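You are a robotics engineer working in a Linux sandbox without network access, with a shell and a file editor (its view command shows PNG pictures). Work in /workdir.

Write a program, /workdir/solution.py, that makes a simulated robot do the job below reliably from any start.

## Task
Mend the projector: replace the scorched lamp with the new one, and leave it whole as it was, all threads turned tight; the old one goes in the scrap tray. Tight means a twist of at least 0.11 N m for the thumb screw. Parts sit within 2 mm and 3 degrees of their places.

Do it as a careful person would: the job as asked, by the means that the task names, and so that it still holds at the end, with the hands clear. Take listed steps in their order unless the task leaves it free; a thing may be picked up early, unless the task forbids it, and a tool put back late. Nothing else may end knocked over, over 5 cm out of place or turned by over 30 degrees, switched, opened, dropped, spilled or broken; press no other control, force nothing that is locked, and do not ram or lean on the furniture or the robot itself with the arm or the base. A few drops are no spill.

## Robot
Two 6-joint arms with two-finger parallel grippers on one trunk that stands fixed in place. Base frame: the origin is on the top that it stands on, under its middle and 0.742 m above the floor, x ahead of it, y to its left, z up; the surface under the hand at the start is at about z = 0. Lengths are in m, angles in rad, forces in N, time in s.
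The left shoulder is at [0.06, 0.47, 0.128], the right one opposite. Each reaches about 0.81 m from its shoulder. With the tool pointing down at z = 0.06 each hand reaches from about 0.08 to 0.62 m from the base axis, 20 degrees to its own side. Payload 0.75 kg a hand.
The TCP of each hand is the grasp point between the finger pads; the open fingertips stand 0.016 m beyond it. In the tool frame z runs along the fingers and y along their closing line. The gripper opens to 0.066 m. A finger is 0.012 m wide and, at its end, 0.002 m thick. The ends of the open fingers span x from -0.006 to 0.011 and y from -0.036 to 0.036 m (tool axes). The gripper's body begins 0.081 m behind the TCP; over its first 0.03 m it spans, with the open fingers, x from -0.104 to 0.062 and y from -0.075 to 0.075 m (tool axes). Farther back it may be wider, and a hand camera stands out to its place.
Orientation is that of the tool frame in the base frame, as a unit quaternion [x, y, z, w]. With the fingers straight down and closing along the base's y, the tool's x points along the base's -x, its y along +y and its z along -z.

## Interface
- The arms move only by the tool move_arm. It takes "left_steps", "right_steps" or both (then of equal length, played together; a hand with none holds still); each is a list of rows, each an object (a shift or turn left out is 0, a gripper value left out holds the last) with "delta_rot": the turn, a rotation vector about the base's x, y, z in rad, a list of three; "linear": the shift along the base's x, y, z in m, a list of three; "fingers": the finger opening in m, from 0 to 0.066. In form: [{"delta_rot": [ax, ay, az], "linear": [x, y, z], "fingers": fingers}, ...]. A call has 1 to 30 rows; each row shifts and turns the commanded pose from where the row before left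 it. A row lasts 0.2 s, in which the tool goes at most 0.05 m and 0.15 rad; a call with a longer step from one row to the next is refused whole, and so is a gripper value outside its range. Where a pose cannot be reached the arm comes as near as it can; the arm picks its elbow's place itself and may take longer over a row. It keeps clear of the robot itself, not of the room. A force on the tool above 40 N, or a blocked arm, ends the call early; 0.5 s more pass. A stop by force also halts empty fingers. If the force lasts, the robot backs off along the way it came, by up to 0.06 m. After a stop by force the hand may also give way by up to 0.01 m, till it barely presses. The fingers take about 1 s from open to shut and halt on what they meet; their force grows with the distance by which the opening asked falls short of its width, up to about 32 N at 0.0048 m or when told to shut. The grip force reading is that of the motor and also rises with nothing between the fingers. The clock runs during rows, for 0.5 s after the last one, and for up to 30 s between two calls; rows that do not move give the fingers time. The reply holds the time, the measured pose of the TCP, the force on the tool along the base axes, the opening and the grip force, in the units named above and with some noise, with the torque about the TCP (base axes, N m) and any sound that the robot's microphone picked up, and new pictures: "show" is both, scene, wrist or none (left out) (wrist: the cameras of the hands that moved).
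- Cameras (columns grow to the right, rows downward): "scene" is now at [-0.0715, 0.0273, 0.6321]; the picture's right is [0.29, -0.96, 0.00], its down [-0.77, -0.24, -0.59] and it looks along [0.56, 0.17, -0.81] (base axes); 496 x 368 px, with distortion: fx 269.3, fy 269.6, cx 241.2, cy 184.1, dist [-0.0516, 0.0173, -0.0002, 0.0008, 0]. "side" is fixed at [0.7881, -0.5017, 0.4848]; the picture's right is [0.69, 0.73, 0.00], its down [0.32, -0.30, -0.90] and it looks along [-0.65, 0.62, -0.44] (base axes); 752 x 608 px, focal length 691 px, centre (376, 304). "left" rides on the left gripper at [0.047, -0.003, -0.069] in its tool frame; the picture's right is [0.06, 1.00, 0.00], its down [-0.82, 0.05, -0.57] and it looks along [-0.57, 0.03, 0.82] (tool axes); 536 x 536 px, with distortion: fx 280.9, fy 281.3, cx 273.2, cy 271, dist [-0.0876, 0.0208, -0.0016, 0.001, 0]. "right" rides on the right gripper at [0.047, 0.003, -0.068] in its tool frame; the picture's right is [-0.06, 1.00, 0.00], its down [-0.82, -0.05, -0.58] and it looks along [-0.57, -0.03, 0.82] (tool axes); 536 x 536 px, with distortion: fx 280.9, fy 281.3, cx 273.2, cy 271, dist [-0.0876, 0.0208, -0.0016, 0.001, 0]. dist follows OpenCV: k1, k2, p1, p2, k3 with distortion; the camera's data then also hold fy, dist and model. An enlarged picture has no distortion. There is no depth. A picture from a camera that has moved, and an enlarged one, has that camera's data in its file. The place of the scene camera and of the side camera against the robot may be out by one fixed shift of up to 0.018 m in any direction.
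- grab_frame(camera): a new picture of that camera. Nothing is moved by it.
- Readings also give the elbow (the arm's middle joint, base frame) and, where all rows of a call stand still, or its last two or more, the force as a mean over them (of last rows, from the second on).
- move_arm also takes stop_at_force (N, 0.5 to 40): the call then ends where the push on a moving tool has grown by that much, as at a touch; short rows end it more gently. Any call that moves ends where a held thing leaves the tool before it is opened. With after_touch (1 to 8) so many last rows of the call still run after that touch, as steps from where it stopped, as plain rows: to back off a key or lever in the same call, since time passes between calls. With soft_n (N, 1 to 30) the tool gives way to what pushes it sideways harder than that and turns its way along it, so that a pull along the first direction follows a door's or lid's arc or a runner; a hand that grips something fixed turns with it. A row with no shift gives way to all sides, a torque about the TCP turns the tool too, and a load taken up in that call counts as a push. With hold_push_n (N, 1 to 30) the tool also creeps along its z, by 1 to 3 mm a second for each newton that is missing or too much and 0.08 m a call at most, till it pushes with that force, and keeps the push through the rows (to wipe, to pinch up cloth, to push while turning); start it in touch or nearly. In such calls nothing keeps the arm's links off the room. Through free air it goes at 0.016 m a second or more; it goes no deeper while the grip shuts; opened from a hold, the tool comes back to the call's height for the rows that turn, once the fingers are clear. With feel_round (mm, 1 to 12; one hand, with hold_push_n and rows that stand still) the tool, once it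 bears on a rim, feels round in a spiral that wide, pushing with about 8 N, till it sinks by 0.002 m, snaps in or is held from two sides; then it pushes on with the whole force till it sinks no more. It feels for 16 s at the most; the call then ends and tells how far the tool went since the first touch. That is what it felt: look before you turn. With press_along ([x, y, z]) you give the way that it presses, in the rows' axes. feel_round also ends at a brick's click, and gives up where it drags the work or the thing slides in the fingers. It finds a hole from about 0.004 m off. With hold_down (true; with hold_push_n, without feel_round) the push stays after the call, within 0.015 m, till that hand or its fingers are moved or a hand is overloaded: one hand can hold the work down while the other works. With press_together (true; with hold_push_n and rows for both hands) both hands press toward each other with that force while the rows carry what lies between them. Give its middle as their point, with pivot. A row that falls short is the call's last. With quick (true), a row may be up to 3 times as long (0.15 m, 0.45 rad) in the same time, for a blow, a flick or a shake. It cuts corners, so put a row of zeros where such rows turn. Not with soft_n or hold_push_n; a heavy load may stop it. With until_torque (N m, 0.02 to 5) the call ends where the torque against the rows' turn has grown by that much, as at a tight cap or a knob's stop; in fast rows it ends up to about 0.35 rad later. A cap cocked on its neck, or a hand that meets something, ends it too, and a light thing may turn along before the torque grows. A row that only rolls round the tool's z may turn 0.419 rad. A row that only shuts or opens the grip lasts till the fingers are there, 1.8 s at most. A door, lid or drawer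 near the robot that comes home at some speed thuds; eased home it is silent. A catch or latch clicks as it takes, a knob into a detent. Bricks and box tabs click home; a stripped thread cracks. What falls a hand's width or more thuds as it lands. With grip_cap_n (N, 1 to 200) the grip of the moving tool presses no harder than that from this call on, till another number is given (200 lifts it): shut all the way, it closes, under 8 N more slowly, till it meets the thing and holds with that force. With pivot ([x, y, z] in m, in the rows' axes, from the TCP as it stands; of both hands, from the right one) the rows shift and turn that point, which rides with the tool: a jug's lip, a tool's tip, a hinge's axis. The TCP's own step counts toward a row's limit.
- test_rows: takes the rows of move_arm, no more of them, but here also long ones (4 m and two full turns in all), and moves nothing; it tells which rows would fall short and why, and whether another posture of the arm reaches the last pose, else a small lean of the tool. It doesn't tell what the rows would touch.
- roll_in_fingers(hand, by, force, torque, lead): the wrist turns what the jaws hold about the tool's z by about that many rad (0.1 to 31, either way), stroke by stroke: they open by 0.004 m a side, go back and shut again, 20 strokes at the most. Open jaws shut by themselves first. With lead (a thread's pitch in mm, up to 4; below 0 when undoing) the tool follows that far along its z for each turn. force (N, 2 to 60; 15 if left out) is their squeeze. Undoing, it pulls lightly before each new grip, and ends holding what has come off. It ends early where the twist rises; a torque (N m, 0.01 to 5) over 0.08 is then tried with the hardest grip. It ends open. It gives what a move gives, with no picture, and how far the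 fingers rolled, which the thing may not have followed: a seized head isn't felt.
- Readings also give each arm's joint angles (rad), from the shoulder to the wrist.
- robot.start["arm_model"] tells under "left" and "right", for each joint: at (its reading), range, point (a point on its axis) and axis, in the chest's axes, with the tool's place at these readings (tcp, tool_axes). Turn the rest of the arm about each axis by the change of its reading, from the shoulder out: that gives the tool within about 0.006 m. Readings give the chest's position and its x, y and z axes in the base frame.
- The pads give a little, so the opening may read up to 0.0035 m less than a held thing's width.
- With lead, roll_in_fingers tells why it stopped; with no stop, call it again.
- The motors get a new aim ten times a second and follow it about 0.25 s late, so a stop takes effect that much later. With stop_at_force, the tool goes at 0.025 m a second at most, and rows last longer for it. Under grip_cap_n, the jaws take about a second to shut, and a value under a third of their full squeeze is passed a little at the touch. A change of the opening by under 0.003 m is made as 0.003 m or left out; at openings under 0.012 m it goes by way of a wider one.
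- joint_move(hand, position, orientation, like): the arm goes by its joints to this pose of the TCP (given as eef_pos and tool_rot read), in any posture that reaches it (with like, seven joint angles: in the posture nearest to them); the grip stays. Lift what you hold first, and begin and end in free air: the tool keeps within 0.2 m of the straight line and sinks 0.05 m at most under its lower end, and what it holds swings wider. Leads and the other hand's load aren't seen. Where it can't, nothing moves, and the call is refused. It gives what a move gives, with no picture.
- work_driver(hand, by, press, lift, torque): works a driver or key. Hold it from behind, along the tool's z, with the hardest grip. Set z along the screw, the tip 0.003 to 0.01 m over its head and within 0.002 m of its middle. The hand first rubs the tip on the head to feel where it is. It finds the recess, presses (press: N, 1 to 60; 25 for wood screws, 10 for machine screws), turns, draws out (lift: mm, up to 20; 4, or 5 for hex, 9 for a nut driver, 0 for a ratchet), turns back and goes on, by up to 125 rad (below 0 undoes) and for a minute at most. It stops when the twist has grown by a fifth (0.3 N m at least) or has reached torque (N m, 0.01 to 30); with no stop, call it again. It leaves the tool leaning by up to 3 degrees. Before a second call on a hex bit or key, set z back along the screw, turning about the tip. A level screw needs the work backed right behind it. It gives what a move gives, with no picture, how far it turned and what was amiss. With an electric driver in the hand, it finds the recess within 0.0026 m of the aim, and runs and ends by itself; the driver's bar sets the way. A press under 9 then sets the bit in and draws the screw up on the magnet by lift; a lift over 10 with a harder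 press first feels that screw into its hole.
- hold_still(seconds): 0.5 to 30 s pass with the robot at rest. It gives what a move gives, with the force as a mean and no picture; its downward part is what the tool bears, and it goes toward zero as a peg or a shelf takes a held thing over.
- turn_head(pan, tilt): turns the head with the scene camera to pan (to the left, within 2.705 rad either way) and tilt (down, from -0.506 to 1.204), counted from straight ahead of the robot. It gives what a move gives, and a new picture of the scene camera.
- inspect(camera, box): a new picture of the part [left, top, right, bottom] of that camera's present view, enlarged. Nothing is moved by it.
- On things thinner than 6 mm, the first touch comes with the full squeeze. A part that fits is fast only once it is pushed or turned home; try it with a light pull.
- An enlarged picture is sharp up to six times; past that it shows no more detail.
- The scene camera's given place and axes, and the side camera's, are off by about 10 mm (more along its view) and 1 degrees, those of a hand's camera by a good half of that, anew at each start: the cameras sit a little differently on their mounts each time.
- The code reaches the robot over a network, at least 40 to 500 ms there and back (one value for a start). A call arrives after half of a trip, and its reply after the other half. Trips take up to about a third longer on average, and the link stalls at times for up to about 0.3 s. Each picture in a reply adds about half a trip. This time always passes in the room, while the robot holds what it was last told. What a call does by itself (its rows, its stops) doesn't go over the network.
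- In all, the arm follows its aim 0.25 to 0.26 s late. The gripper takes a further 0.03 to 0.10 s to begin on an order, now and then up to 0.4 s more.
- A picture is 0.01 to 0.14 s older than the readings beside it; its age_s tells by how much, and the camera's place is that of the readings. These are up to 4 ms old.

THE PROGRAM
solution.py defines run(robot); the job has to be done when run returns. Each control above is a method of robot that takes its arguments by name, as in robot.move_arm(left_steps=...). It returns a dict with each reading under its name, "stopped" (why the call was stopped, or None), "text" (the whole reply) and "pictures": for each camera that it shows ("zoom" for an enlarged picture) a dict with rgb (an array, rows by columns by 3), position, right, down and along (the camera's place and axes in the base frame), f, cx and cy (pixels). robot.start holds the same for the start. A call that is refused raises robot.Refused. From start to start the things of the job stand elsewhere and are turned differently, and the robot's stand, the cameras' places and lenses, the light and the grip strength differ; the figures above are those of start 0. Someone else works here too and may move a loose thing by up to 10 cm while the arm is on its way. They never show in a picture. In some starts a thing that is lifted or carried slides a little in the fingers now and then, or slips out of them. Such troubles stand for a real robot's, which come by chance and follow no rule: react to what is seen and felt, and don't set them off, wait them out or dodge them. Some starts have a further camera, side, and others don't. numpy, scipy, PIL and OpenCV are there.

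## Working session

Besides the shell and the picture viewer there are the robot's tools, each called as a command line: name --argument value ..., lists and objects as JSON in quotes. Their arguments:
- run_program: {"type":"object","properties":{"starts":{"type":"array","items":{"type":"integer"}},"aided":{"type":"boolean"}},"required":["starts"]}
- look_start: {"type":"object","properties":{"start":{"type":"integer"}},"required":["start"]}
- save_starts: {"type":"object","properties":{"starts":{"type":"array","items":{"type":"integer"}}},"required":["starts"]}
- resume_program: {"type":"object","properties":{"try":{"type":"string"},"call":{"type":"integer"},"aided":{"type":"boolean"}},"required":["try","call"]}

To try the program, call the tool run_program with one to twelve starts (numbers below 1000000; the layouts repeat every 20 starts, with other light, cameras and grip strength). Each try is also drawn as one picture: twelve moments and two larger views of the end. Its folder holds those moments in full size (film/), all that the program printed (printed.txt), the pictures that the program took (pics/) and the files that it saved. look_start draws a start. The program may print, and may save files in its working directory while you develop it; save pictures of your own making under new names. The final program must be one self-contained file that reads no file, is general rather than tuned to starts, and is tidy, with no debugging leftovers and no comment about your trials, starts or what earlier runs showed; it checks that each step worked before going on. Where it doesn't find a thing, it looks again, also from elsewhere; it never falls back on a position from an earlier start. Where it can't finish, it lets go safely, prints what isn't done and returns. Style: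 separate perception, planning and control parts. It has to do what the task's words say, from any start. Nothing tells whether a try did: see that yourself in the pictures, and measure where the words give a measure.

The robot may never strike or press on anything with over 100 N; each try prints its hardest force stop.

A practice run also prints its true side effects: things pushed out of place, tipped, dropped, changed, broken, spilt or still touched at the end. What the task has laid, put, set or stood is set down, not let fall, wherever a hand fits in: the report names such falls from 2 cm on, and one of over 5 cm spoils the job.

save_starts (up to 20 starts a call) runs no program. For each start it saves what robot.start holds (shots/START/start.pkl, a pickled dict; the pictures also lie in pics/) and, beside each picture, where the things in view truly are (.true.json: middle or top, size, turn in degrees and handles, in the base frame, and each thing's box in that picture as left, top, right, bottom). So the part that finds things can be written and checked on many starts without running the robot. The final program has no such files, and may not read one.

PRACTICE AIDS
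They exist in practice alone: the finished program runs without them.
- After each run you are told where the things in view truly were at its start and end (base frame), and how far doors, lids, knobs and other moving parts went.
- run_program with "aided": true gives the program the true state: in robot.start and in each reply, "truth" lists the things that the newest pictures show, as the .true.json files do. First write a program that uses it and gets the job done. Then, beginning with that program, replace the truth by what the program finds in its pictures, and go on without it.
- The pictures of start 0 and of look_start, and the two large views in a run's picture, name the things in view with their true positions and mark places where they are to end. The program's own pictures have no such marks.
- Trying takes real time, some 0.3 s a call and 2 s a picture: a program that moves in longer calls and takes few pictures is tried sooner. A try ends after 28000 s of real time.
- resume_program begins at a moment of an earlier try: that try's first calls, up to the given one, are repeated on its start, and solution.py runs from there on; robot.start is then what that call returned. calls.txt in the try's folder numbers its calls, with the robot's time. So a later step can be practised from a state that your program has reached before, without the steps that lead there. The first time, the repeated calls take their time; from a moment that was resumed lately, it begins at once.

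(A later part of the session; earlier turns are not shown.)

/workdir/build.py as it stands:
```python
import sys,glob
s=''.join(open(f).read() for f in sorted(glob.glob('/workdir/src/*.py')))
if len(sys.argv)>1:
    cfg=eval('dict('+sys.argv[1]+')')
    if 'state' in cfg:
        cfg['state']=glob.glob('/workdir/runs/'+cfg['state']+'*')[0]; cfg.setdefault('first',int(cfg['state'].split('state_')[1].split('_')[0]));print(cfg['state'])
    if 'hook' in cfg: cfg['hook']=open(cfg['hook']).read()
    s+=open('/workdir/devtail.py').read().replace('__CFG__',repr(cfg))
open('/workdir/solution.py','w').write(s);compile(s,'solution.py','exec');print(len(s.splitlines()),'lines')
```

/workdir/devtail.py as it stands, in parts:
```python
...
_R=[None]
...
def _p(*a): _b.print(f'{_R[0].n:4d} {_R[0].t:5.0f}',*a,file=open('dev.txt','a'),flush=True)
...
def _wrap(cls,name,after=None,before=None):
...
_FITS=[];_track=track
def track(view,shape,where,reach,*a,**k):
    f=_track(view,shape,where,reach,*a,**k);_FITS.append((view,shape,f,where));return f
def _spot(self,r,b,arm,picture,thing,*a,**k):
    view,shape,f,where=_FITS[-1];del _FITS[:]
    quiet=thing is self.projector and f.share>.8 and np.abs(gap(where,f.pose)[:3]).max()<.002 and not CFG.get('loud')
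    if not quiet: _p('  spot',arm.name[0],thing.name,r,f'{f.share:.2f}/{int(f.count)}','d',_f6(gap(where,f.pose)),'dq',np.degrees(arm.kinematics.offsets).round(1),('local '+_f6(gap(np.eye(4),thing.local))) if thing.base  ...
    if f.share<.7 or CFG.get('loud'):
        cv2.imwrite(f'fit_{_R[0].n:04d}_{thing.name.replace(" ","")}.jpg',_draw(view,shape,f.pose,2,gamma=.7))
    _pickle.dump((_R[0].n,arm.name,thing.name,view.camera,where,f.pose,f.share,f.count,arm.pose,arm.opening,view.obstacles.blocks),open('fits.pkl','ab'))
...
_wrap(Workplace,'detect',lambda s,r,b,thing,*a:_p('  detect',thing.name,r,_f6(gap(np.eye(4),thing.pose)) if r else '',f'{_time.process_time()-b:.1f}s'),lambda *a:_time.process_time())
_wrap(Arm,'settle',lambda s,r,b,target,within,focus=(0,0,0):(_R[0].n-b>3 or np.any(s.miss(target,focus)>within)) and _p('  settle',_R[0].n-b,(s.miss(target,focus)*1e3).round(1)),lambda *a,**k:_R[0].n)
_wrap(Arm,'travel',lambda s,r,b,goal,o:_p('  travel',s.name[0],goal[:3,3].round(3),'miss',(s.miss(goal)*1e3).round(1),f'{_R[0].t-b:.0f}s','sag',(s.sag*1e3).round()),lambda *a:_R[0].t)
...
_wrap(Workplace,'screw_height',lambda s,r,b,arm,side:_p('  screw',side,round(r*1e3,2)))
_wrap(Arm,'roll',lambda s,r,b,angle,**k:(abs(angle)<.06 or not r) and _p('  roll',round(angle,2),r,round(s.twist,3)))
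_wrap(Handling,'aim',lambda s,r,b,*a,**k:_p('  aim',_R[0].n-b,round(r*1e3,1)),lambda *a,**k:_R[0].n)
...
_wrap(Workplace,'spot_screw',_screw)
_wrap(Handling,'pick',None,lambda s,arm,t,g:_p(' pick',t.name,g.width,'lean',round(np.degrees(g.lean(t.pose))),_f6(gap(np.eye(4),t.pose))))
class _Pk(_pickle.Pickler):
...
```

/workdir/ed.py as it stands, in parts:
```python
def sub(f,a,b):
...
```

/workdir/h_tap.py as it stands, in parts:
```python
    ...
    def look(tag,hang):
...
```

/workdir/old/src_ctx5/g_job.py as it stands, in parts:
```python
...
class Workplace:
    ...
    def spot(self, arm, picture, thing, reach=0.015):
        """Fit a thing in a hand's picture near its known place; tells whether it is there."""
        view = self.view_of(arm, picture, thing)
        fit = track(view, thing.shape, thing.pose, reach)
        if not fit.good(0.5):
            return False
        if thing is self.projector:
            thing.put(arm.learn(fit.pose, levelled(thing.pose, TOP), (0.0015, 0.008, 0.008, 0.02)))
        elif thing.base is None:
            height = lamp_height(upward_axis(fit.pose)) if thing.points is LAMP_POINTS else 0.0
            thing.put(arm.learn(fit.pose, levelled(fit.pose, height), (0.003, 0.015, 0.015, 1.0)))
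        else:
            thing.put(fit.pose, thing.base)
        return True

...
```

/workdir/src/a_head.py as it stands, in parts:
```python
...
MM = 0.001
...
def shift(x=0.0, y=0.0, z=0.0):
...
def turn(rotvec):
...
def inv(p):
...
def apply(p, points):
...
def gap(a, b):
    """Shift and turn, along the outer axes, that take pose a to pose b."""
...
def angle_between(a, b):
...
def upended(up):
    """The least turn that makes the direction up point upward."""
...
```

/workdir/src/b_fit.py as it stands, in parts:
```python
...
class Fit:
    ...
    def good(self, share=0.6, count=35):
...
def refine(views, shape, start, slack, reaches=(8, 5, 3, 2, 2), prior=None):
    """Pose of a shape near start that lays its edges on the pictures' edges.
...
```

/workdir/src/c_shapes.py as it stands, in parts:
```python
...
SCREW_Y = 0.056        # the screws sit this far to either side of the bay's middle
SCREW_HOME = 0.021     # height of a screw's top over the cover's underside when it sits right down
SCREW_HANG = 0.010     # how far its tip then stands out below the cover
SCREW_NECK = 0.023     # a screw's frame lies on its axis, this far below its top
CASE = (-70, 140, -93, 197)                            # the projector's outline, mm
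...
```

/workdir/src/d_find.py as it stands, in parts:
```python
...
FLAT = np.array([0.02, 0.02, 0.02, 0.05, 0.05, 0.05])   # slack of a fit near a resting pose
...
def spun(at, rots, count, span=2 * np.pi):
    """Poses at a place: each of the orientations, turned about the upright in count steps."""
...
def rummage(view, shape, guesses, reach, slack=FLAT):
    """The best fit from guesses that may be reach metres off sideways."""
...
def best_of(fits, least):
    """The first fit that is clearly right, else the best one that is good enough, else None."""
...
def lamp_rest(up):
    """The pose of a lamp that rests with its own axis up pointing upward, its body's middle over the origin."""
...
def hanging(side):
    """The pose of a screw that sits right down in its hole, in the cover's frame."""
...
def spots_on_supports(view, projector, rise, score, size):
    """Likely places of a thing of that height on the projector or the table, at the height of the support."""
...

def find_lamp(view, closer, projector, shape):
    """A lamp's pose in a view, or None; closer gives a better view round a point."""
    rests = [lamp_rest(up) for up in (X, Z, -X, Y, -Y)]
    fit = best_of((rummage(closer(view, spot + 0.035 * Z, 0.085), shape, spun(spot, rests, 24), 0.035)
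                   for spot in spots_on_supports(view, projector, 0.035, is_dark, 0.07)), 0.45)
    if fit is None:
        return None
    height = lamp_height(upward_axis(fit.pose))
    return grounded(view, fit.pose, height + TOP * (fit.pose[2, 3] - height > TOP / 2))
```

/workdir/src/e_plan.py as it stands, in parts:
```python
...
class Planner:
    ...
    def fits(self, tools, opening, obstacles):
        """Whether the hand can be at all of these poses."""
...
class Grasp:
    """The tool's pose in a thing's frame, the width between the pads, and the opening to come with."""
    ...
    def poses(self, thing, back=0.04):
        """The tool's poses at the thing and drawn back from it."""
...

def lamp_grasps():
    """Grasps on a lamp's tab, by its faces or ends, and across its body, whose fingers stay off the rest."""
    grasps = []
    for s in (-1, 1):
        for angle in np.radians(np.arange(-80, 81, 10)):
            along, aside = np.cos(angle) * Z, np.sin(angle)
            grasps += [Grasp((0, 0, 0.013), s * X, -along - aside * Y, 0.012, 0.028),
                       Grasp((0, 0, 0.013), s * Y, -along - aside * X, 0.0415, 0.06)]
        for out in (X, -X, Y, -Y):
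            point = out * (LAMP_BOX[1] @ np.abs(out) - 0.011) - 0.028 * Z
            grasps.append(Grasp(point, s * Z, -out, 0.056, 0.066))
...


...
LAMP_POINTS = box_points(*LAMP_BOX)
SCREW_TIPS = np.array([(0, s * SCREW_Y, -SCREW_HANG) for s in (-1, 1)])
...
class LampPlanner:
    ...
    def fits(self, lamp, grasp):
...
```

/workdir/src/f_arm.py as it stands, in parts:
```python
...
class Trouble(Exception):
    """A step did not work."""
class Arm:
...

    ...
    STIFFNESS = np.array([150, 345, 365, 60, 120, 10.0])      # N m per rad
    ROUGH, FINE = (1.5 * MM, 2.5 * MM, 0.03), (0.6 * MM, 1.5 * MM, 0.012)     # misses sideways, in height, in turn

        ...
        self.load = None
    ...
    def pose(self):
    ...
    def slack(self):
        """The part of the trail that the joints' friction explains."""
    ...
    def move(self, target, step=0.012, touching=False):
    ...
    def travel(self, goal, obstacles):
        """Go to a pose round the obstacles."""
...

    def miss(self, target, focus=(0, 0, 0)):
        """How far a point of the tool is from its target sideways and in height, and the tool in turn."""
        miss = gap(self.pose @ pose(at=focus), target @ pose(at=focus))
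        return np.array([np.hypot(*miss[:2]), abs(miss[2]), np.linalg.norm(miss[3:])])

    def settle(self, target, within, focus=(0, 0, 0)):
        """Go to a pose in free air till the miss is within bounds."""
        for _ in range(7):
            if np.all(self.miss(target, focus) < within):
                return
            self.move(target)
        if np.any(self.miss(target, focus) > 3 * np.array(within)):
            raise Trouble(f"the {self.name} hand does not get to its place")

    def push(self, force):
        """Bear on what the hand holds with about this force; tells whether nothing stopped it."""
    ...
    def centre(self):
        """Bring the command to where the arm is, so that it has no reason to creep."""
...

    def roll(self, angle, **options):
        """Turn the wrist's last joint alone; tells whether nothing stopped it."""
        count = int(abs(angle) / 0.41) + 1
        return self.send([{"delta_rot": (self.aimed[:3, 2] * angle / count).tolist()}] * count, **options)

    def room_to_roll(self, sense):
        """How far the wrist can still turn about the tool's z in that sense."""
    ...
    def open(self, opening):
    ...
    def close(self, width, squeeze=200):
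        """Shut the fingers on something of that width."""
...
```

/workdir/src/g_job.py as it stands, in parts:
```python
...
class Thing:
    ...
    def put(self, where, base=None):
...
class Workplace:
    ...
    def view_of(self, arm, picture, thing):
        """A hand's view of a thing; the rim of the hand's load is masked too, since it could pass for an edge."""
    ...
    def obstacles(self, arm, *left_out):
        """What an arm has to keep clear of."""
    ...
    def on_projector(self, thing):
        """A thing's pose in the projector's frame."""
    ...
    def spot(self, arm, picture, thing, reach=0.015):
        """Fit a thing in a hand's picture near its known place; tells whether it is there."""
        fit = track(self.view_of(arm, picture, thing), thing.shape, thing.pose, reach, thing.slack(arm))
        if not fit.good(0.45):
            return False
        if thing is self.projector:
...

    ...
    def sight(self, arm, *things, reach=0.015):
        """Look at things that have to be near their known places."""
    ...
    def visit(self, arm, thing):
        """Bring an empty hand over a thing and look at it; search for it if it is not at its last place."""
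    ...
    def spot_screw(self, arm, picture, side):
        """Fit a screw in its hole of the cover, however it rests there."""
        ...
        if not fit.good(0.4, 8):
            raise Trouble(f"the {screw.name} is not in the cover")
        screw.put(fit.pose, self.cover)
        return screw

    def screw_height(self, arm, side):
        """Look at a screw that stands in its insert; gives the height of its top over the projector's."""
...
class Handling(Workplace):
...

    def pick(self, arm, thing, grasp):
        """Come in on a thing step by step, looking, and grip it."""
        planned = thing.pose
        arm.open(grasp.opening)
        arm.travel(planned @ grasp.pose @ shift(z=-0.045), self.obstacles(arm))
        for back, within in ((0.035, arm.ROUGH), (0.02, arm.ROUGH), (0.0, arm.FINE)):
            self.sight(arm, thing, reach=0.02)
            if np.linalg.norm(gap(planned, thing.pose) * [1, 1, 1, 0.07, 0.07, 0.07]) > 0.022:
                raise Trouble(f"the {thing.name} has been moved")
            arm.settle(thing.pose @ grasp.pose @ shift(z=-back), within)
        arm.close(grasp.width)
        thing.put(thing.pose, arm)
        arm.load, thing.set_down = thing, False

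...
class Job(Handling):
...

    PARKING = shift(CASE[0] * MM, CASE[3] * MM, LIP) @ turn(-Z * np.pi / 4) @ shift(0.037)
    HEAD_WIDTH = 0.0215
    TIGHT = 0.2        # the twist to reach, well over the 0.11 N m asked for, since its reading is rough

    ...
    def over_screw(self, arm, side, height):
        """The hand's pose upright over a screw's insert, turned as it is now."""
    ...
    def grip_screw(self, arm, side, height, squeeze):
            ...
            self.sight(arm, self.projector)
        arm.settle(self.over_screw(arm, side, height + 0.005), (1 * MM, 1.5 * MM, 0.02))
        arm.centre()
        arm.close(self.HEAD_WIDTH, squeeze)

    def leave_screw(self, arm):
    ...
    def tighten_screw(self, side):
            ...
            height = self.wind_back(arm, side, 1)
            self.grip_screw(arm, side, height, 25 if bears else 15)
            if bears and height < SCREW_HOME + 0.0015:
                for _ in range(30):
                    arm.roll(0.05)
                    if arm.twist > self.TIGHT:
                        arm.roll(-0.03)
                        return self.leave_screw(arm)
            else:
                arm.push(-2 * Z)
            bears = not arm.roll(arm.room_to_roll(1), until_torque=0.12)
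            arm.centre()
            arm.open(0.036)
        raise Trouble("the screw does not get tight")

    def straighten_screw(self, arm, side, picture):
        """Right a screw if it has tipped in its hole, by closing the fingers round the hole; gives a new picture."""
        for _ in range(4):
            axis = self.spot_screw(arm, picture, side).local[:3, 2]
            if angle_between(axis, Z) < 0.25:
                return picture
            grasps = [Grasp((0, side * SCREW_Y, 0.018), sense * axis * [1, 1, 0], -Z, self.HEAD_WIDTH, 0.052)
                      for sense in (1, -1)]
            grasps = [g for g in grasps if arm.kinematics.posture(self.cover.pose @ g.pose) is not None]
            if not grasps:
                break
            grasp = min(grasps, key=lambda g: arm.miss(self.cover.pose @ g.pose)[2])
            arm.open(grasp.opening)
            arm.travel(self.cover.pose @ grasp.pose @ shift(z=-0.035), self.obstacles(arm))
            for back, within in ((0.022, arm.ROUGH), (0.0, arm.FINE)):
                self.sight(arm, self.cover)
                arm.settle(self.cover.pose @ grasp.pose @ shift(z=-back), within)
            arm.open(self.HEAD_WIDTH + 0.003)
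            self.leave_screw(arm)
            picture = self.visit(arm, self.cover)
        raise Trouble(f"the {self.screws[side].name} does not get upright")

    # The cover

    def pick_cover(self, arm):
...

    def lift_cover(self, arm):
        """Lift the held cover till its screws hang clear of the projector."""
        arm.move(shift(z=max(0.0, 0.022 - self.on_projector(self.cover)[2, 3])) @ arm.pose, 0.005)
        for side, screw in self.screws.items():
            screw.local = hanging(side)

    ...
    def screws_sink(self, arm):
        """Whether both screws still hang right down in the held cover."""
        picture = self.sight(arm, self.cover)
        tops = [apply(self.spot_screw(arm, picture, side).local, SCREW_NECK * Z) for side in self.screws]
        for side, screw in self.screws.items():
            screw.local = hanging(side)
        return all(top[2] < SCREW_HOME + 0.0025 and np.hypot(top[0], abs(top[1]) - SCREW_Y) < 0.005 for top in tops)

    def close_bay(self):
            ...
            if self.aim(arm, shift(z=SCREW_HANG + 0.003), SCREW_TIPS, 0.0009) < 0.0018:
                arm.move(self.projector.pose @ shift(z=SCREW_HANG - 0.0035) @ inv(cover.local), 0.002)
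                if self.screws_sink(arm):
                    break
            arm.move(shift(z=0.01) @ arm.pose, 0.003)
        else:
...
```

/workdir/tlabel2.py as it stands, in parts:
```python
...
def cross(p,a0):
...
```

View /tmp/m.jpg

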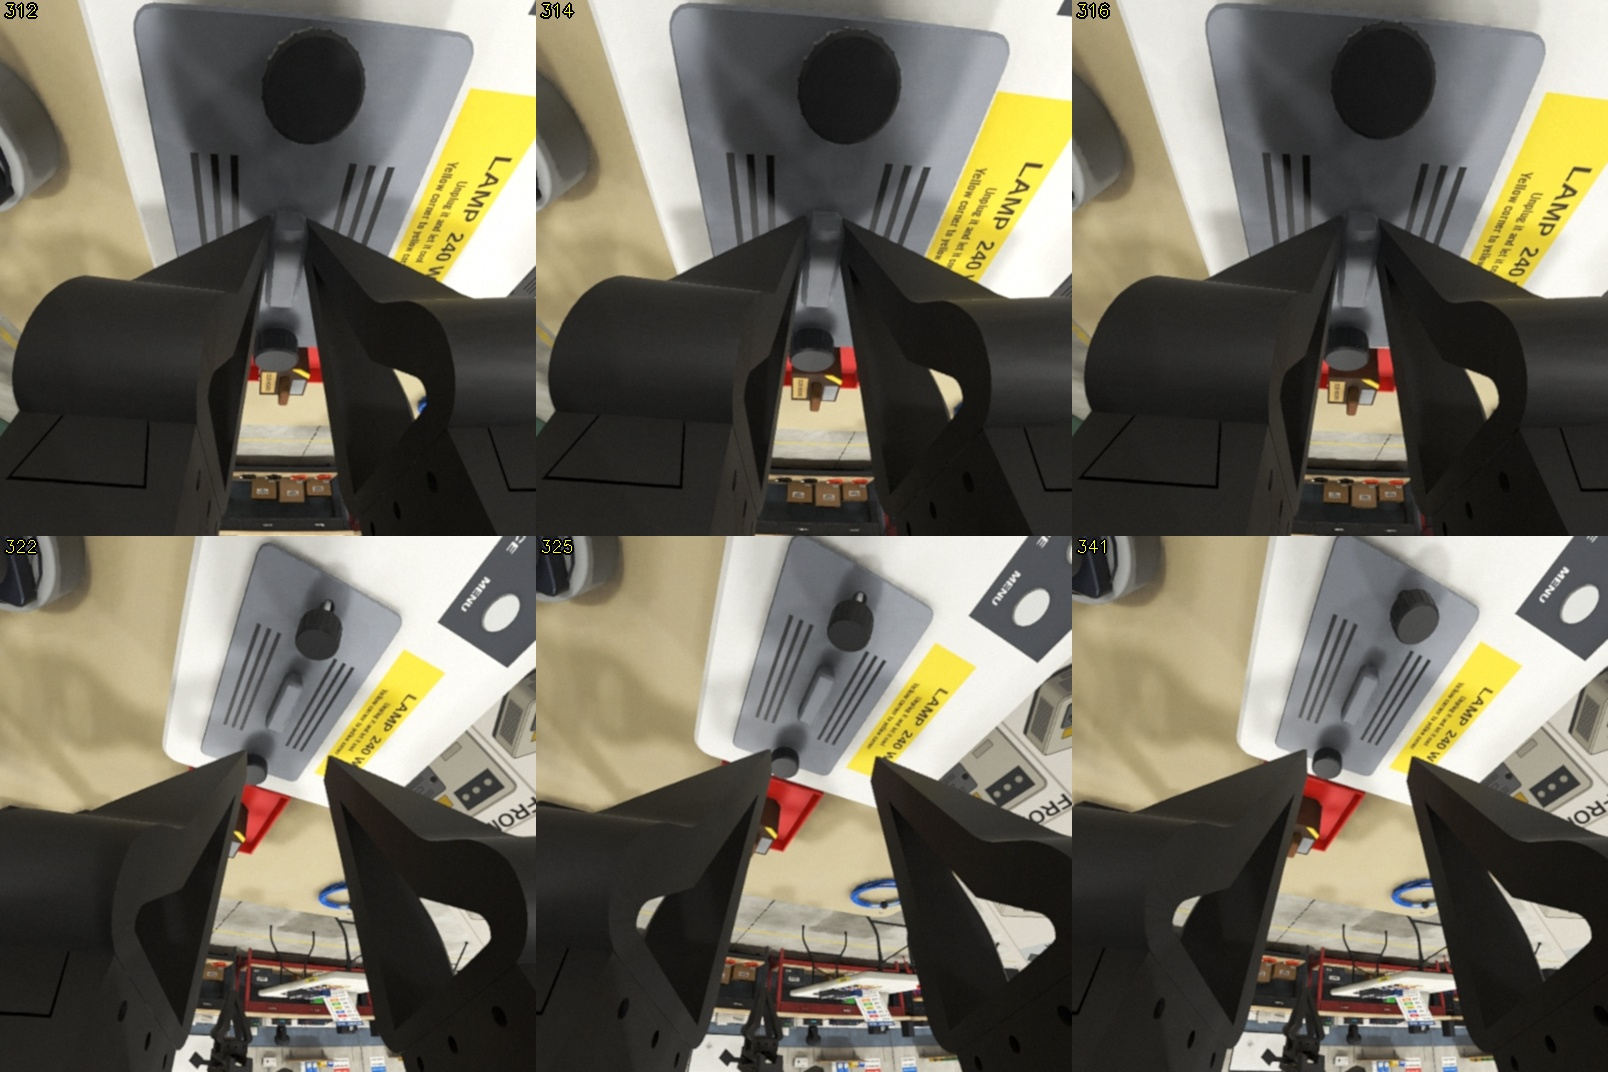

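```bash
cd /workdir && cat ed.py && cp -r src old/src_ctx6 && python3 - <<'E'
from ed import sub
sub('src/d_find.py','''def find_lamp(view, closer, projector, shape):
    """A lamp's pose in a view, or None; closer gives a better view round a point."""
    rests = [lamp_rest(up) for up in (X, Z, -X, Y, -Y)]
    fit = best_of((rummage(closer(view, spot + 0.035 * Z, 0.085), shape, spun(spot, rests, 24), 0.035)
                   for spot in spots_on_supports(view, projector, 0.035, is_dark, 0.07)), 0.45)
''','''def right_way_round(view, shape, fit, lead=1.0):
    """A lamp's fit, or its twin turned about the tab if that leads by a factor; the outline alone suits both."""
    twin = refine([view], shape, fit.pose @ turn(Z * np.pi), FLAT)
    return twin if twin.merit > lead * fit.merit else fit


def find_lamp(view, closer, projector, shape):
    """A lamp's pose in a view, or None; closer gives a better view round a point."""
    def fit_at(spot):
        near = closer(view, spot + 0.035 * Z, 0.085)
        return right_way_round(near, shape, rummage(near, shape, spun(spot, rests, 24), 0.035))

    rests = [lamp_rest(up) for up in (X, Z, -X, Y, -Y)]
    fit = best_of(map(fit_at, spots_on_supports(view, projector, 0.035, is_dark, 0.07)), 0.45)
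''')
sub('src/g_job.py','''        fit = track(self.view_of(arm, picture, thing), thing.shape, thing.pose, reach, thing.slack(arm))
        if not fit.good(0.45):
''','''        view = self.view_of(arm, picture, thing)
        fit = track(view, thing.shape, thing.pose, reach, thing.slack(arm))
        if thing.points is LAMP_POINTS and thing.base is None:
            fit = right_way_round(view, thing.shape, fit, 1.15)
        if not fit.good(0.45):
''')
sub('src/f_arm.py','''    def miss(self, target, focus=(0, 0, 0)):
        """How far a point of the tool is from its target sideways and in height, and the tool in turn."""
        miss = gap(self.pose @ pose(at=focus), target @ pose(at=focus))
''','''    def miss(self, target):
        """How far the tool is from a pose sideways, in height and in turn."""
        miss = gap(self.pose, target)
''')
sub('src/f_arm.py','''    def settle(self, target, within, focus=(0, 0, 0)):
        """Go to a pose in free air till the miss is within bounds."""
        for _ in range(7):
            if np.all(self.miss(target, focus) < within):
                return
            self.move(target)
        if np.any(self.miss(target, focus) > 3 * np.array(within)):
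            raise Trouble(f"the {self.name} hand does not get to its place")
''','''    def settle(self, target, within):
        """Go to a pose in free air. The joints stick and slip, so the move is repeated, with ever wider bounds."""
        for attempt in range(12):
            if np.all(self.miss(target) < np.array(within) * max(1.0, 0.7 + 0.15 * attempt)):
                return
            self.move(target)
        raise Trouble(f"the {self.name} hand does not get to its place")
''')
sub('src/f_arm.py','''(1.5 * MM, 2.5 * MM, 0.03), (0.6 * MM, 1.5 * MM, 0.012) ''','''(2 * MM, 3 * MM, 0.03), (1 * MM, 1.6 * MM, 0.016) ''')
sub('src/f_arm.py','''    def roll(self, angle, **options):
        """Turn the wrist's last joint alone; tells whether nothing stopped it."""
        count = int(abs(angle) / 0.41) + 1
''','''    def roll(self, angle, step=0.41, **options):
        """Turn the wrist's last joint alone; tells whether nothing stopped it."""
        count = int(abs(angle) / step) + 1
''')
sub('src/g_job.py','''        arm.settle(self.over_screw(arm, side, height + 0.005), (1 * MM, 1.5 * MM, 0.02))''','''        arm.settle(self.over_screw(arm, side, height + 0.005), arm.FINE)''')
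sub('src/g_job.py','''            self.grip_screw(arm, side, height, 25 if bears else 15)
            if bears and height < SCREW_HOME + 0.0015:
                for _ in range(30):
                    arm.roll(0.05)
                    if arm.twist > self.TIGHT:
                        arm.roll(-0.03)
                        return self.leave_screw(arm)
            else:
                arm.push(-2 * Z)
            bears = not arm.roll(arm.room_to_roll(1), until_torque=0.12)
            arm.centre()
''','''            low = height < SCREW_HOME + 0.0015
            self.grip_screw(arm, side, height, 200 if low else 15)
            if bears and low:
                twists = []
                for _ in range(30):
                    arm.roll(0.05)
                    twists.append(arm.twist)
                    if sum(twists[-2:]) / 2 > self.TIGHT:
                        arm.roll(-0.03)
                        return self.leave_screw(arm)
            elif not low:
                arm.push(-2 * Z)
            bears = not arm.roll(arm.room_to_roll(1), 0.15 if low else 0.41, until_torque=0.1)
            arm.centre()
''')
s=open('src/g_job.py').read()
a=s.index('    def straighten_screw');b=s.index('    # The cover\n')
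s=s[:a]+'''    def straighten_screw(self, arm, side, picture):
        """Right a screw if it has tipped in its hole, by gripping it and swinging it up; gives a new picture."""
        cover = self.cover
        for _ in range(4):
            screw = self.spot_screw(arm, picture, side)
            if angle_between(screw.local[:3, 2], Z) < 0.25:
                return picture
            upright = shift(z=0.004) @ hanging(side) @ pose(upended(screw.local[:3, 2])[:3, :3] @ screw.local[:3, :3])
            grasps = [grasp for grasp in screw_grasps(screw.local) if arm.planner.fits(
                grasp.poses(screw.pose) + grasp.poses(cover.pose @ upright), grasp.opening, self.obstacles(arm, screw))]
            if not grasps:
                break
            self.come_to(arm, screw, grasps[0], lambda: self.spot_screw(arm, self.sight(arm, cover), side))
            arm.close(SCREW_HEAD, 15)
            arm.move(cover.pose @ upright @ inv(screw.pose) @ arm.pose, 0.003)
            self.leave_screw(arm)
            picture = self.visit(arm, cover)
        raise Trouble(f"the {self.screws[side].name} does not get upright")

'''+s[b:]
s=s.replace("    HEAD_WIDTH = 0.0215\n","").replace("self.HEAD_WIDTH","SCREW_HEAD")
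open('src/g_job.py','w').write(s)
sub('src/c_shapes.py','''SCREW_NECK = 0.023 ''','''SCREW_HEAD = 0.0215    # its head's width
SCREW_NECK = 0.023 ''')
sub('src/g_job.py','''    def pick(self, arm, thing, grasp):
        """Come in on a thing step by step, looking, and grip it."""
        planned = thing.pose
        arm.open(grasp.opening)
        arm.travel(planned @ grasp.pose @ shift(z=-0.045), self.obstacles(arm))
        for back, within in ((0.035, arm.ROUGH), (0.02, arm.ROUGH), (0.0, arm.FINE)):
            self.sight(arm, thing, reach=0.02)
            if np.linalg.norm(gap(planned, thing.pose) * [1, 1, 1, 0.07, 0.07, 0.07]) > 0.022:
                raise Trouble(f"the {thing.name} has been moved")
            arm.settle(thing.pose @ grasp.pose @ shift(z=-back), within)
        arm.close(grasp.width)
''','''    def come_to(self, arm, thing, grasp, look):
        """Bring the open fingers round a thing step by step, with a look before each step."""
        planned = thing.pose
        arm.open(grasp.opening)
        arm.travel(planned @ grasp.pose @ shift(z=-0.045), self.obstacles(arm))
        for back, within in ((0.035, arm.ROUGH), (0.02, arm.ROUGH), (0.0, arm.FINE)):
            look()
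            if np.linalg.norm(gap(planned, thing.pose) * [1, 1, 1, 0.07, 0.07, 0.07]) > 0.022:
                raise Trouble(f"the {thing.name} has been moved")
            arm.settle(thing.pose @ grasp.pose @ shift(z=-back), within)

    def pick(self, arm, thing, grasp):
        self.come_to(arm, thing, grasp, lambda: self.sight(arm, thing, reach=0.02))
        arm.close(grasp.width)
''')
sub('src/e_plan.py','''def lamp_grasps():''','''def screw_grasps(tipped):
    """Grasps on the head of a screw with that pose in its hole, which close across the plane of its tilt."""
    up = tipped[:3, :3].T @ Z
    return [Grasp((0, 0, SCREW_NECK - 0.005), sense * np.cross(Z, up), -Z - share * (up - Z), SCREW_HEAD, 0.036)
            for share in (0.5, 0.0, 1.0) for sense in (1, -1)]


def lamp_grasps():''')
sub('src/g_job.py','''        arm.move(shift(z=max(0.0, 0.022 - self.on_projector(self.cover)[2, 3])) @ arm.pose, 0.005)
''','''        goal = shift(z=max(0.0, 0.022 - self.on_projector(self.cover)[2, 3])) @ arm.pose
        arm.move(goal, 0.005)
        if arm.miss(goal)[1] > 0.012:
            raise Trouble("the cover does not come off")
''')
sub('src/g_job.py','''                arm.move(self.projector.pose @ shift(z=SCREW_HANG - 0.0035) @ inv(cover.local), 0.002)
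                if self.screws_sink(arm):
                    break
''','''                if self.screws_sink(arm):
                    break
''')
sub('src/g_job.py','''        """Whether both screws still hang right down in the held cover."""
        picture = self.sight(arm, self.cover)
        tops = [apply(self.spot_screw(arm, picture, side).local, SCREW_NECK * Z) for side in self.screws]
        for side, screw in self.screws.items():
            screw.local = hanging(side)
        return all(top[2] < SCREW_HOME + 0.0025 and np.hypot(top[0], abs(top[1]) - SCREW_Y) < 0.005 for top in tops)
''','''        """Lower the held cover's screws toward the threads; tells whether they go in, rather than rise in the cover."""
        for _ in range(4):
            arm.move(self.projector.pose @ shift(z=SCREW_HANG - 0.005) @ inv(self.cover.local), 0.002)
            depth = SCREW_HANG - self.on_projector(self.cover)[2, 3]
            if depth > 0.004:
                break
        picture = self.sight(arm, self.cover)
        tops = [apply(self.spot_screw(arm, picture, side).local, SCREW_NECK * Z) for side in self.screws]
        for side, screw in self.screws.items():
            screw.local = hanging(side)
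        highest = SCREW_HOME + max(0.0015, depth - 0.004)
        return all(top[2] < highest and np.hypot(top[0], abs(top[1]) - SCREW_Y) < 0.005 for top in tops)
''')
s=open('devtail.py').read()
s=s.replace(",focus=(0,0,0):(_R",":(_R").replace("s.miss(target,focus)","s.miss(target)").replace("lambda s,r,b,angle,**k","lambda s,r,b,angle,*a,**k").replace("(_R[0].n-b>3 or np.any(s.miss(target)>within))","(_R[0].n-b>4)")
s=s.replace("view,shape,f,where=_FITS[-1];del _FITS[:]","view,shape,f,where=_FITS[-1];del _FITS[:]\n    if _TW and _TW[-1] is not None: f=_TW[-1];_p('  TWIN')\n    del _TW[:]")
s=s.replace("def _spot(","_TW=[];_rw=right_way_round\ndef right_way_round(v,s,f,lead=1.0):\n    r=_rw(v,s,f,lead)\n    if lead>1: _TW.append(r if r is not f else None)\n    return r\ndef _spot(")
s=s.replace("_wrap(Handling,'pick'","_wrap(Job,'screws_sink',lambda s,r,b,arm:_p('  sink',r,(apply(s.on_projector(s.cover),SCREW_TIPS)*1e3).round(1).tolist()))\n_wrap(Handling,'pick'")
open('devtail.py','w').write(s)
E
python3 build.py "halt=0"
```

```text
def sub(f,a,b):
    f='/workdir/'+f;s=open(f).read();assert s.count(a)==1,(f,a,s.count(a));open(f,'w').write(s.replace(a,b))
2020 lines
```

```bash
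cd /workdir && python3 - <<'E'
from ed import sub
sub('src/g_job.py','''            raise Trouble(f"the {screw.name} is not in the cover")
        screw.put(fit.pose, self.cover)
        return screw
''','''            raise Trouble(f"the {screw.name} is not in the cover")
        seen = inv(self.cover.pose) @ fit.pose
        screw.local = pose(upended(seen[:3, 2])[:3, :3].T, seen[:3, 3])
        return screw
''')
sub('src/g_job.py','''            upright = shift(z=0.004) @ hanging(side) @ pose(upended(screw.local[:3, 2])[:3, :3] @ screw.local[:3, :3])
''','')
sub('src/g_job.py','''        cover = self.cover
        for _ in range(4):
            screw = self.spot_screw''','''        cover, upright = self.cover, shift(z=0.004) @ hanging(side)
        for _ in range(4):
            screw = self.spot_screw''')
E
python3 build.py "halt=0,state='029_start23/state_8_322'"; sed -n 320,324p runs/029_start23/calls.txt | cut -c1-100
```

```text
/workdir/runs/029_start23/state_8_322.pkl
2020 lines
320 534.2 s move_arm
321 536.6 s move_arm
322 536.8 s grab_frame
323 538.5 s move_arm
324 540.3 s move_arm
```

resume_program --try "029_start23" --call 322

```text
start 23: the program ran to its end; ended at 870 s after 195 calls; force stops 0; side effects: none; picture: runs/031_start23/film.png
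truly, at the start (base frame, m): lamp cover middle [0.221, -0.002, 0.115], turned -90.0 degrees; new lamp middle [0.271, 0.329, 0.03], turned 171.0 degrees; thumb screw middle [0.221, 0.054, 0.113], turned -90.0 degrees; thumb screw middle [0.221, -0.058, 0.113], turned -90.0 degrees; scrap tray top [0.24, -0.26, 0.004], turned -90.0 degrees; white projector middle [0.251, 0.05, 0.054], turned -90.0 degrees; scrap tray middle [0.24, -0.26, 0.014], turned -90.0 degrees; leaflet middle [0.513, 0.073, 0.133], turned -93.0 degrees
truly, at the end (base frame, m): lamp cover middle [0.221, -0.002, 0.115], turned -90.0 degrees; new lamp middle [0.22, -0.001, 0.065], turned -90.0 degrees; thumb screw middle [0.22, 0.055, 0.113], turned -34.0 degrees; thumb screw middle [0.22, -0.057, 0.113], turned -54.0 degrees; scorched lamp middle [0.241, -0.275, 0.043], turned -89.0 degrees; scrap tray top [0.24, -0.26, 0.004], turned -90.0 degrees; scrap tray middle [0.24, -0.26, 0.014], turned -90.0 degrees; coiled network cable middle [0.61, -0.47, 0.01], turned -50.0 degrees; slide clicker middle [0.63, 0.63, 0.009], turned -65.0 degrees
[517] The projector is mended.
[517] END t 870 cpu 5
```

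```bash
cd /workdir && cat > dl.sh <<'E'
#!/bin/bash
# dl.sh RUN a b : compact dev log
awk -v a=${2:-0} -v b=${3:-99999} '$1>=a && $1<=b' runs/$1*/dev.txt | sed 's/dq \[[^]]*\]//; s/ sag .*//' | cut -c1-150
E
chmod +x dl.sh; ./dl.sh 031 | grep -v -E "spot . (projector|cover)|travel"
```

```text
 322   537 STEP 8 tighten the left screw
 325   540   spot screw 1 1.00/33 [ 0.6 -2.6 7.2][29.9 -6.7 0. ]
 328   548   spot screw 1 1.00/25 [-0.6 -1.3 6.9][31.9 -1.6 0. ]
 330   550   spot screw 1 1.00/24 [-0.9 -0.8 6.5][32.3 -0.7 0. ]
 332   552   spot screw 1 0.89/23 [-0.8 -1.7 6.9][31.1 -1.4 0. ]
 341   570   spot screw 1 0.83/24 [ 0.1 -0.1 2.2][-0.3 0.5 0. ]
 344   575   screw 1 24.93
 358   595   screw 1 24.46
 367   609   screw 1 23.74
 376   624   screw 1 23.09
 385   638   screw 1 22.37
 396   658   screw 1 21.56
 405   680   screw 1 20.84
 409   692    ! move_arm {'stopped': 'stopped in row 26 (left hand): the torque grew by the amount asked; the commanded pose is now the measured one'}
 409   692   roll 5.71 False -0.108
 413   696   screw 1 20.43
 418   702   settle 5 [0.6 1.1 7.1]
 421   705   roll 0.05 True 0.184
 422   706   roll 0.05 True 0.172
 423   706   roll 0.05 True 0.192
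 424   707   roll 0.05 True 0.211
 425   708   roll -0.03 True 0.033
 428   712 STEP 9 tighten the right screw
 432   724   spot screw -1 1.00/26 [-0.4 0.3 2.7][-0.7 -0.5 0. ]
 435   729   screw -1 25.63
 449   748   screw -1 25.11
 459   764   screw -1 24.29
 470   781   screw -1 23.61
 480   797   screw -1 22.92
 488   812   screw -1 22.11
 497   832   screw -1 21.47
 500   841    ! move_arm {'stopped': 'stopped in row 25 (right hand): the torque grew by the amount asked; the commanded pose is now the measured one'
 500   841   roll 5.69 False -0.136
 504   846   screw -1 21.08
 511   853   roll 0.05 True 0.162
 512   854   roll 0.05 True 0.262
 513   855   roll -0.03 True -0.061
 515   857 STEP 10 take the hands clear
 517   870 >>> The projector is mended.
 517   870 >>> END t 870 cpu 5
```

```bash
cd /workdir && python3 build.py "halt=0"
```

```text
2020 lines
```

run_program --starts '[44,45,26,27]'

```text
start 44: the program ran to its end; ended at 844 s after 545 calls; force stops 0; side effects: none; picture: runs/032_start44/film.png
truly, at the start (base frame, m): lamp cover middle [0.271, -0.052, 0.115], turned -90.0 degrees; new lamp middle [0.211, 0.266, 0.03], turned 37.0 degrees; thumb screw middle [0.271, 0.004, 0.113], turned -90.0 degrees; thumb screw middle [0.271, -0.108, 0.113], turned -90.0 degrees; scrap tray top [0.29, -0.31, 0.004], turned -90.0 degrees; white projector middle [0.3, 0.0, 0.054], turned -90.0 degrees; scrap tray middle [0.29, -0.31, 0.014], turned -90.0 degrees; leaflet middle [0.551, 0.055, 0.133], turned -96.0 degrees
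truly, at the end (base frame, m): lamp cover middle [0.268, -0.05, 0.115], turned -91.0 degrees; new lamp middle [0.269, -0.051, 0.065], turned -90.0 degrees; thumb screw middle [0.27, 0.005, 0.113], turned -25.0 degrees; thumb screw middle [0.269, -0.107, 0.113], turned -18.0 degrees; scorched lamp middle [0.292, -0.31, 0.043], turned -90.0 degrees; scrap tray top [0.29, -0.31, 0.004], turned -90.0 degrees; scrap tray middle [0.29, -0.31, 0.014], turned -90.0 degrees; coiled network cable middle [0.66, -0.52, 0.01], turned -50.0 degrees; slide clicker middle [0.68, 0.58, 0.009], turned -65.0 degrees
[545] The projector is mended.
[545] END t 844 cpu 27

start 45: the program ran to its end; ended at 1005 s after 666 calls; force stops 0; side effects: none; picture: runs/032_start45/film.png
truly, at the start (base frame, m): lamp cover middle [0.221, -0.052, 0.115], turned -90.0 degrees; new lamp middle [0.351, 0.255, 0.03], turned 22.0 degrees; thumb screw middle [0.221, 0.004, 0.113], turned -90.0 degrees; thumb screw middle [0.221, -0.108, 0.113], turned -90.0 degrees; scrap tray top [0.24, -0.31, 0.004], turned -90.0 degrees; white projector middle [0.25, 0.0, 0.054], turned -90.0 degrees; scrap tray middle [0.24, -0.31, 0.014], turned -90.0 degrees; leaflet middle [0.543, -0.054, 0.133], turned -93.0 degrees
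truly, at the end (base frame, m): lamp cover middle [0.221, -0.053, 0.115], turned -90.0 degrees; new lamp middle [0.221, -0.052, 0.065], turned -90.0 degrees; thumb screw middle [0.221, 0.004, 0.113], turned -14.0 degrees; thumb screw middle [0.221, -0.108, 0.113], turned -14.0 degrees; scorched lamp middle [0.243, -0.313, 0.043], turned -91.0 degrees; scrap tray top [0.24, -0.31, 0.004], turned -90.0 degrees; scrap tray middle [0.24, -0.31, 0.014], turned -90.0 degrees; coiled network cable middle [0.61, -0.52, 0.01], turned -50.0 degrees; slide clicker middle [0.63, 0.58, 0.009], turned -65.0 degrees
[273] put the new lamp in: the new lamp catches in the bay
[315] put the new lamp in: the new lamp catches in the bay
[379] put the new lamp in: the new lamp catches at the bay's rim
[439] put the cover back: the cover slipped from the fingers
[666] The projector is mended.
[666] END t 1004 cpu 43

start 26: the program ran to its end; ended at 864 s after 475 calls; force stops 0; side effects: none; picture: runs/032_start26/film.png
truly, at the start (base frame, m): lamp cover middle [0.221, -0.002, 0.115], turned -90.0 degrees; new lamp middle [0.338, 0.341, 0.03], turned -2.0 degrees; thumb screw middle [0.221, 0.054, 0.113], turned -90.0 degrees; thumb screw middle [0.221, -0.058, 0.113], turned -90.0 degrees; scrap tray top [0.24, -0.26, 0.004], turned -90.0 degrees; white projector middle [0.251, 0.05, 0.054], turned -90.0 degrees; leaflet middle [0.545, 0.046, 0.133], turned -74.0 degrees; scrap tray middle [0.24, -0.26, 0.014], turned -90.0 degrees
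truly, at the end (base frame, m): lamp cover middle [0.222, -0.002, 0.115], turned -90.0 degrees; new lamp middle [0.221, -0.002, 0.065], turned -90.0 degrees; thumb screw middle [0.221, 0.054, 0.113], turned -24.0 degrees; thumb screw middle [0.221, -0.058, 0.113], turned -45.0 degrees; scorched lamp middle [0.244, -0.259, 0.043], turned -90.0 degrees; scrap tray top [0.24, -0.26, 0.004], turned -90.0 degrees; scrap tray middle [0.24, -0.26, 0.014], turned -90.0 degrees; coiled network cable middle [0.61, -0.47, 0.01], turned -50.0 degrees; slide clicker middle [0.63, 0.63, 0.009], turned -65.0 degrees
[475] The projector is mended.
[475] END t 864 cpu 25

start 27: the program ran to its end; ended at 377 s after 207 calls; force stops 0; side effects: none; picture: runs/032_start27/film.png
truly, at the start (base frame, m): lamp cover middle [0.271, 0.048, 0.115], turned -90.0 degrees; new lamp middle [0.325, 0.35, 0.03], turned -116.0 degrees; thumb screw middle [0.271, 0.104, 0.113], turned -90.0 degrees; thumb screw middle [0.271, -0.008, 0.113], turned -90.0 degrees; scrap tray top [0.29, -0.21, 0.004], turned -90.0 degrees; white projector middle [0.301, 0.1, 0.054], turned -90.0 degrees; scrap tray middle [0.29, -0.21, 0.014], turned -90.0 degrees; leaflet middle [0.583, -0.039, 0.133], turned -81.0 degrees
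truly, at the end (base frame, m): lamp cover middle [0.271, 0.048, 0.115], turned -90.0 degrees; new lamp middle [0.329, 0.395, 0.039], turned -29.0 degrees; thumb screw middle [0.271, 0.104, 0.117], turned -11.0 degrees; thumb screw middle [0.274, -0.008, 0.117], turned -147.0 degrees; scrap tray top [0.29, -0.21, 0.004], turned -90.0 degrees; scrap tray middle [0.29, -0.21, 0.014], turned -90.0 degrees; white projector middle [0.301, 0.1, 0.054], turned -90.0 degrees; coiled network cable middle [0.66, -0.42, 0.01], turned -50.0 degrees
[176] undo the right screw: the right screw does not stand in its insert
[198] undo the right screw: the right arm has no free way to [ 0.29 -0.01  0.18]
[202] undo the right screw: the right screw has been moved
[203] undo the right screw: the right arm cannot reach [ 0.3  -0.01  0.22]
[204] undo the right screw: the right arm cannot reach [ 0.3  -0.01  0.22]
[205] put things down: the right arm cannot reach [ 0.3  -0.01  0.22]
[207] Not done: undo the right screw; take the cover off; put the old lamp in the tray; put the new lamp in; put the cover back; tighten the left screw; tighten the right screw; take the hands clear
[207] END t 377 cpu 12
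```

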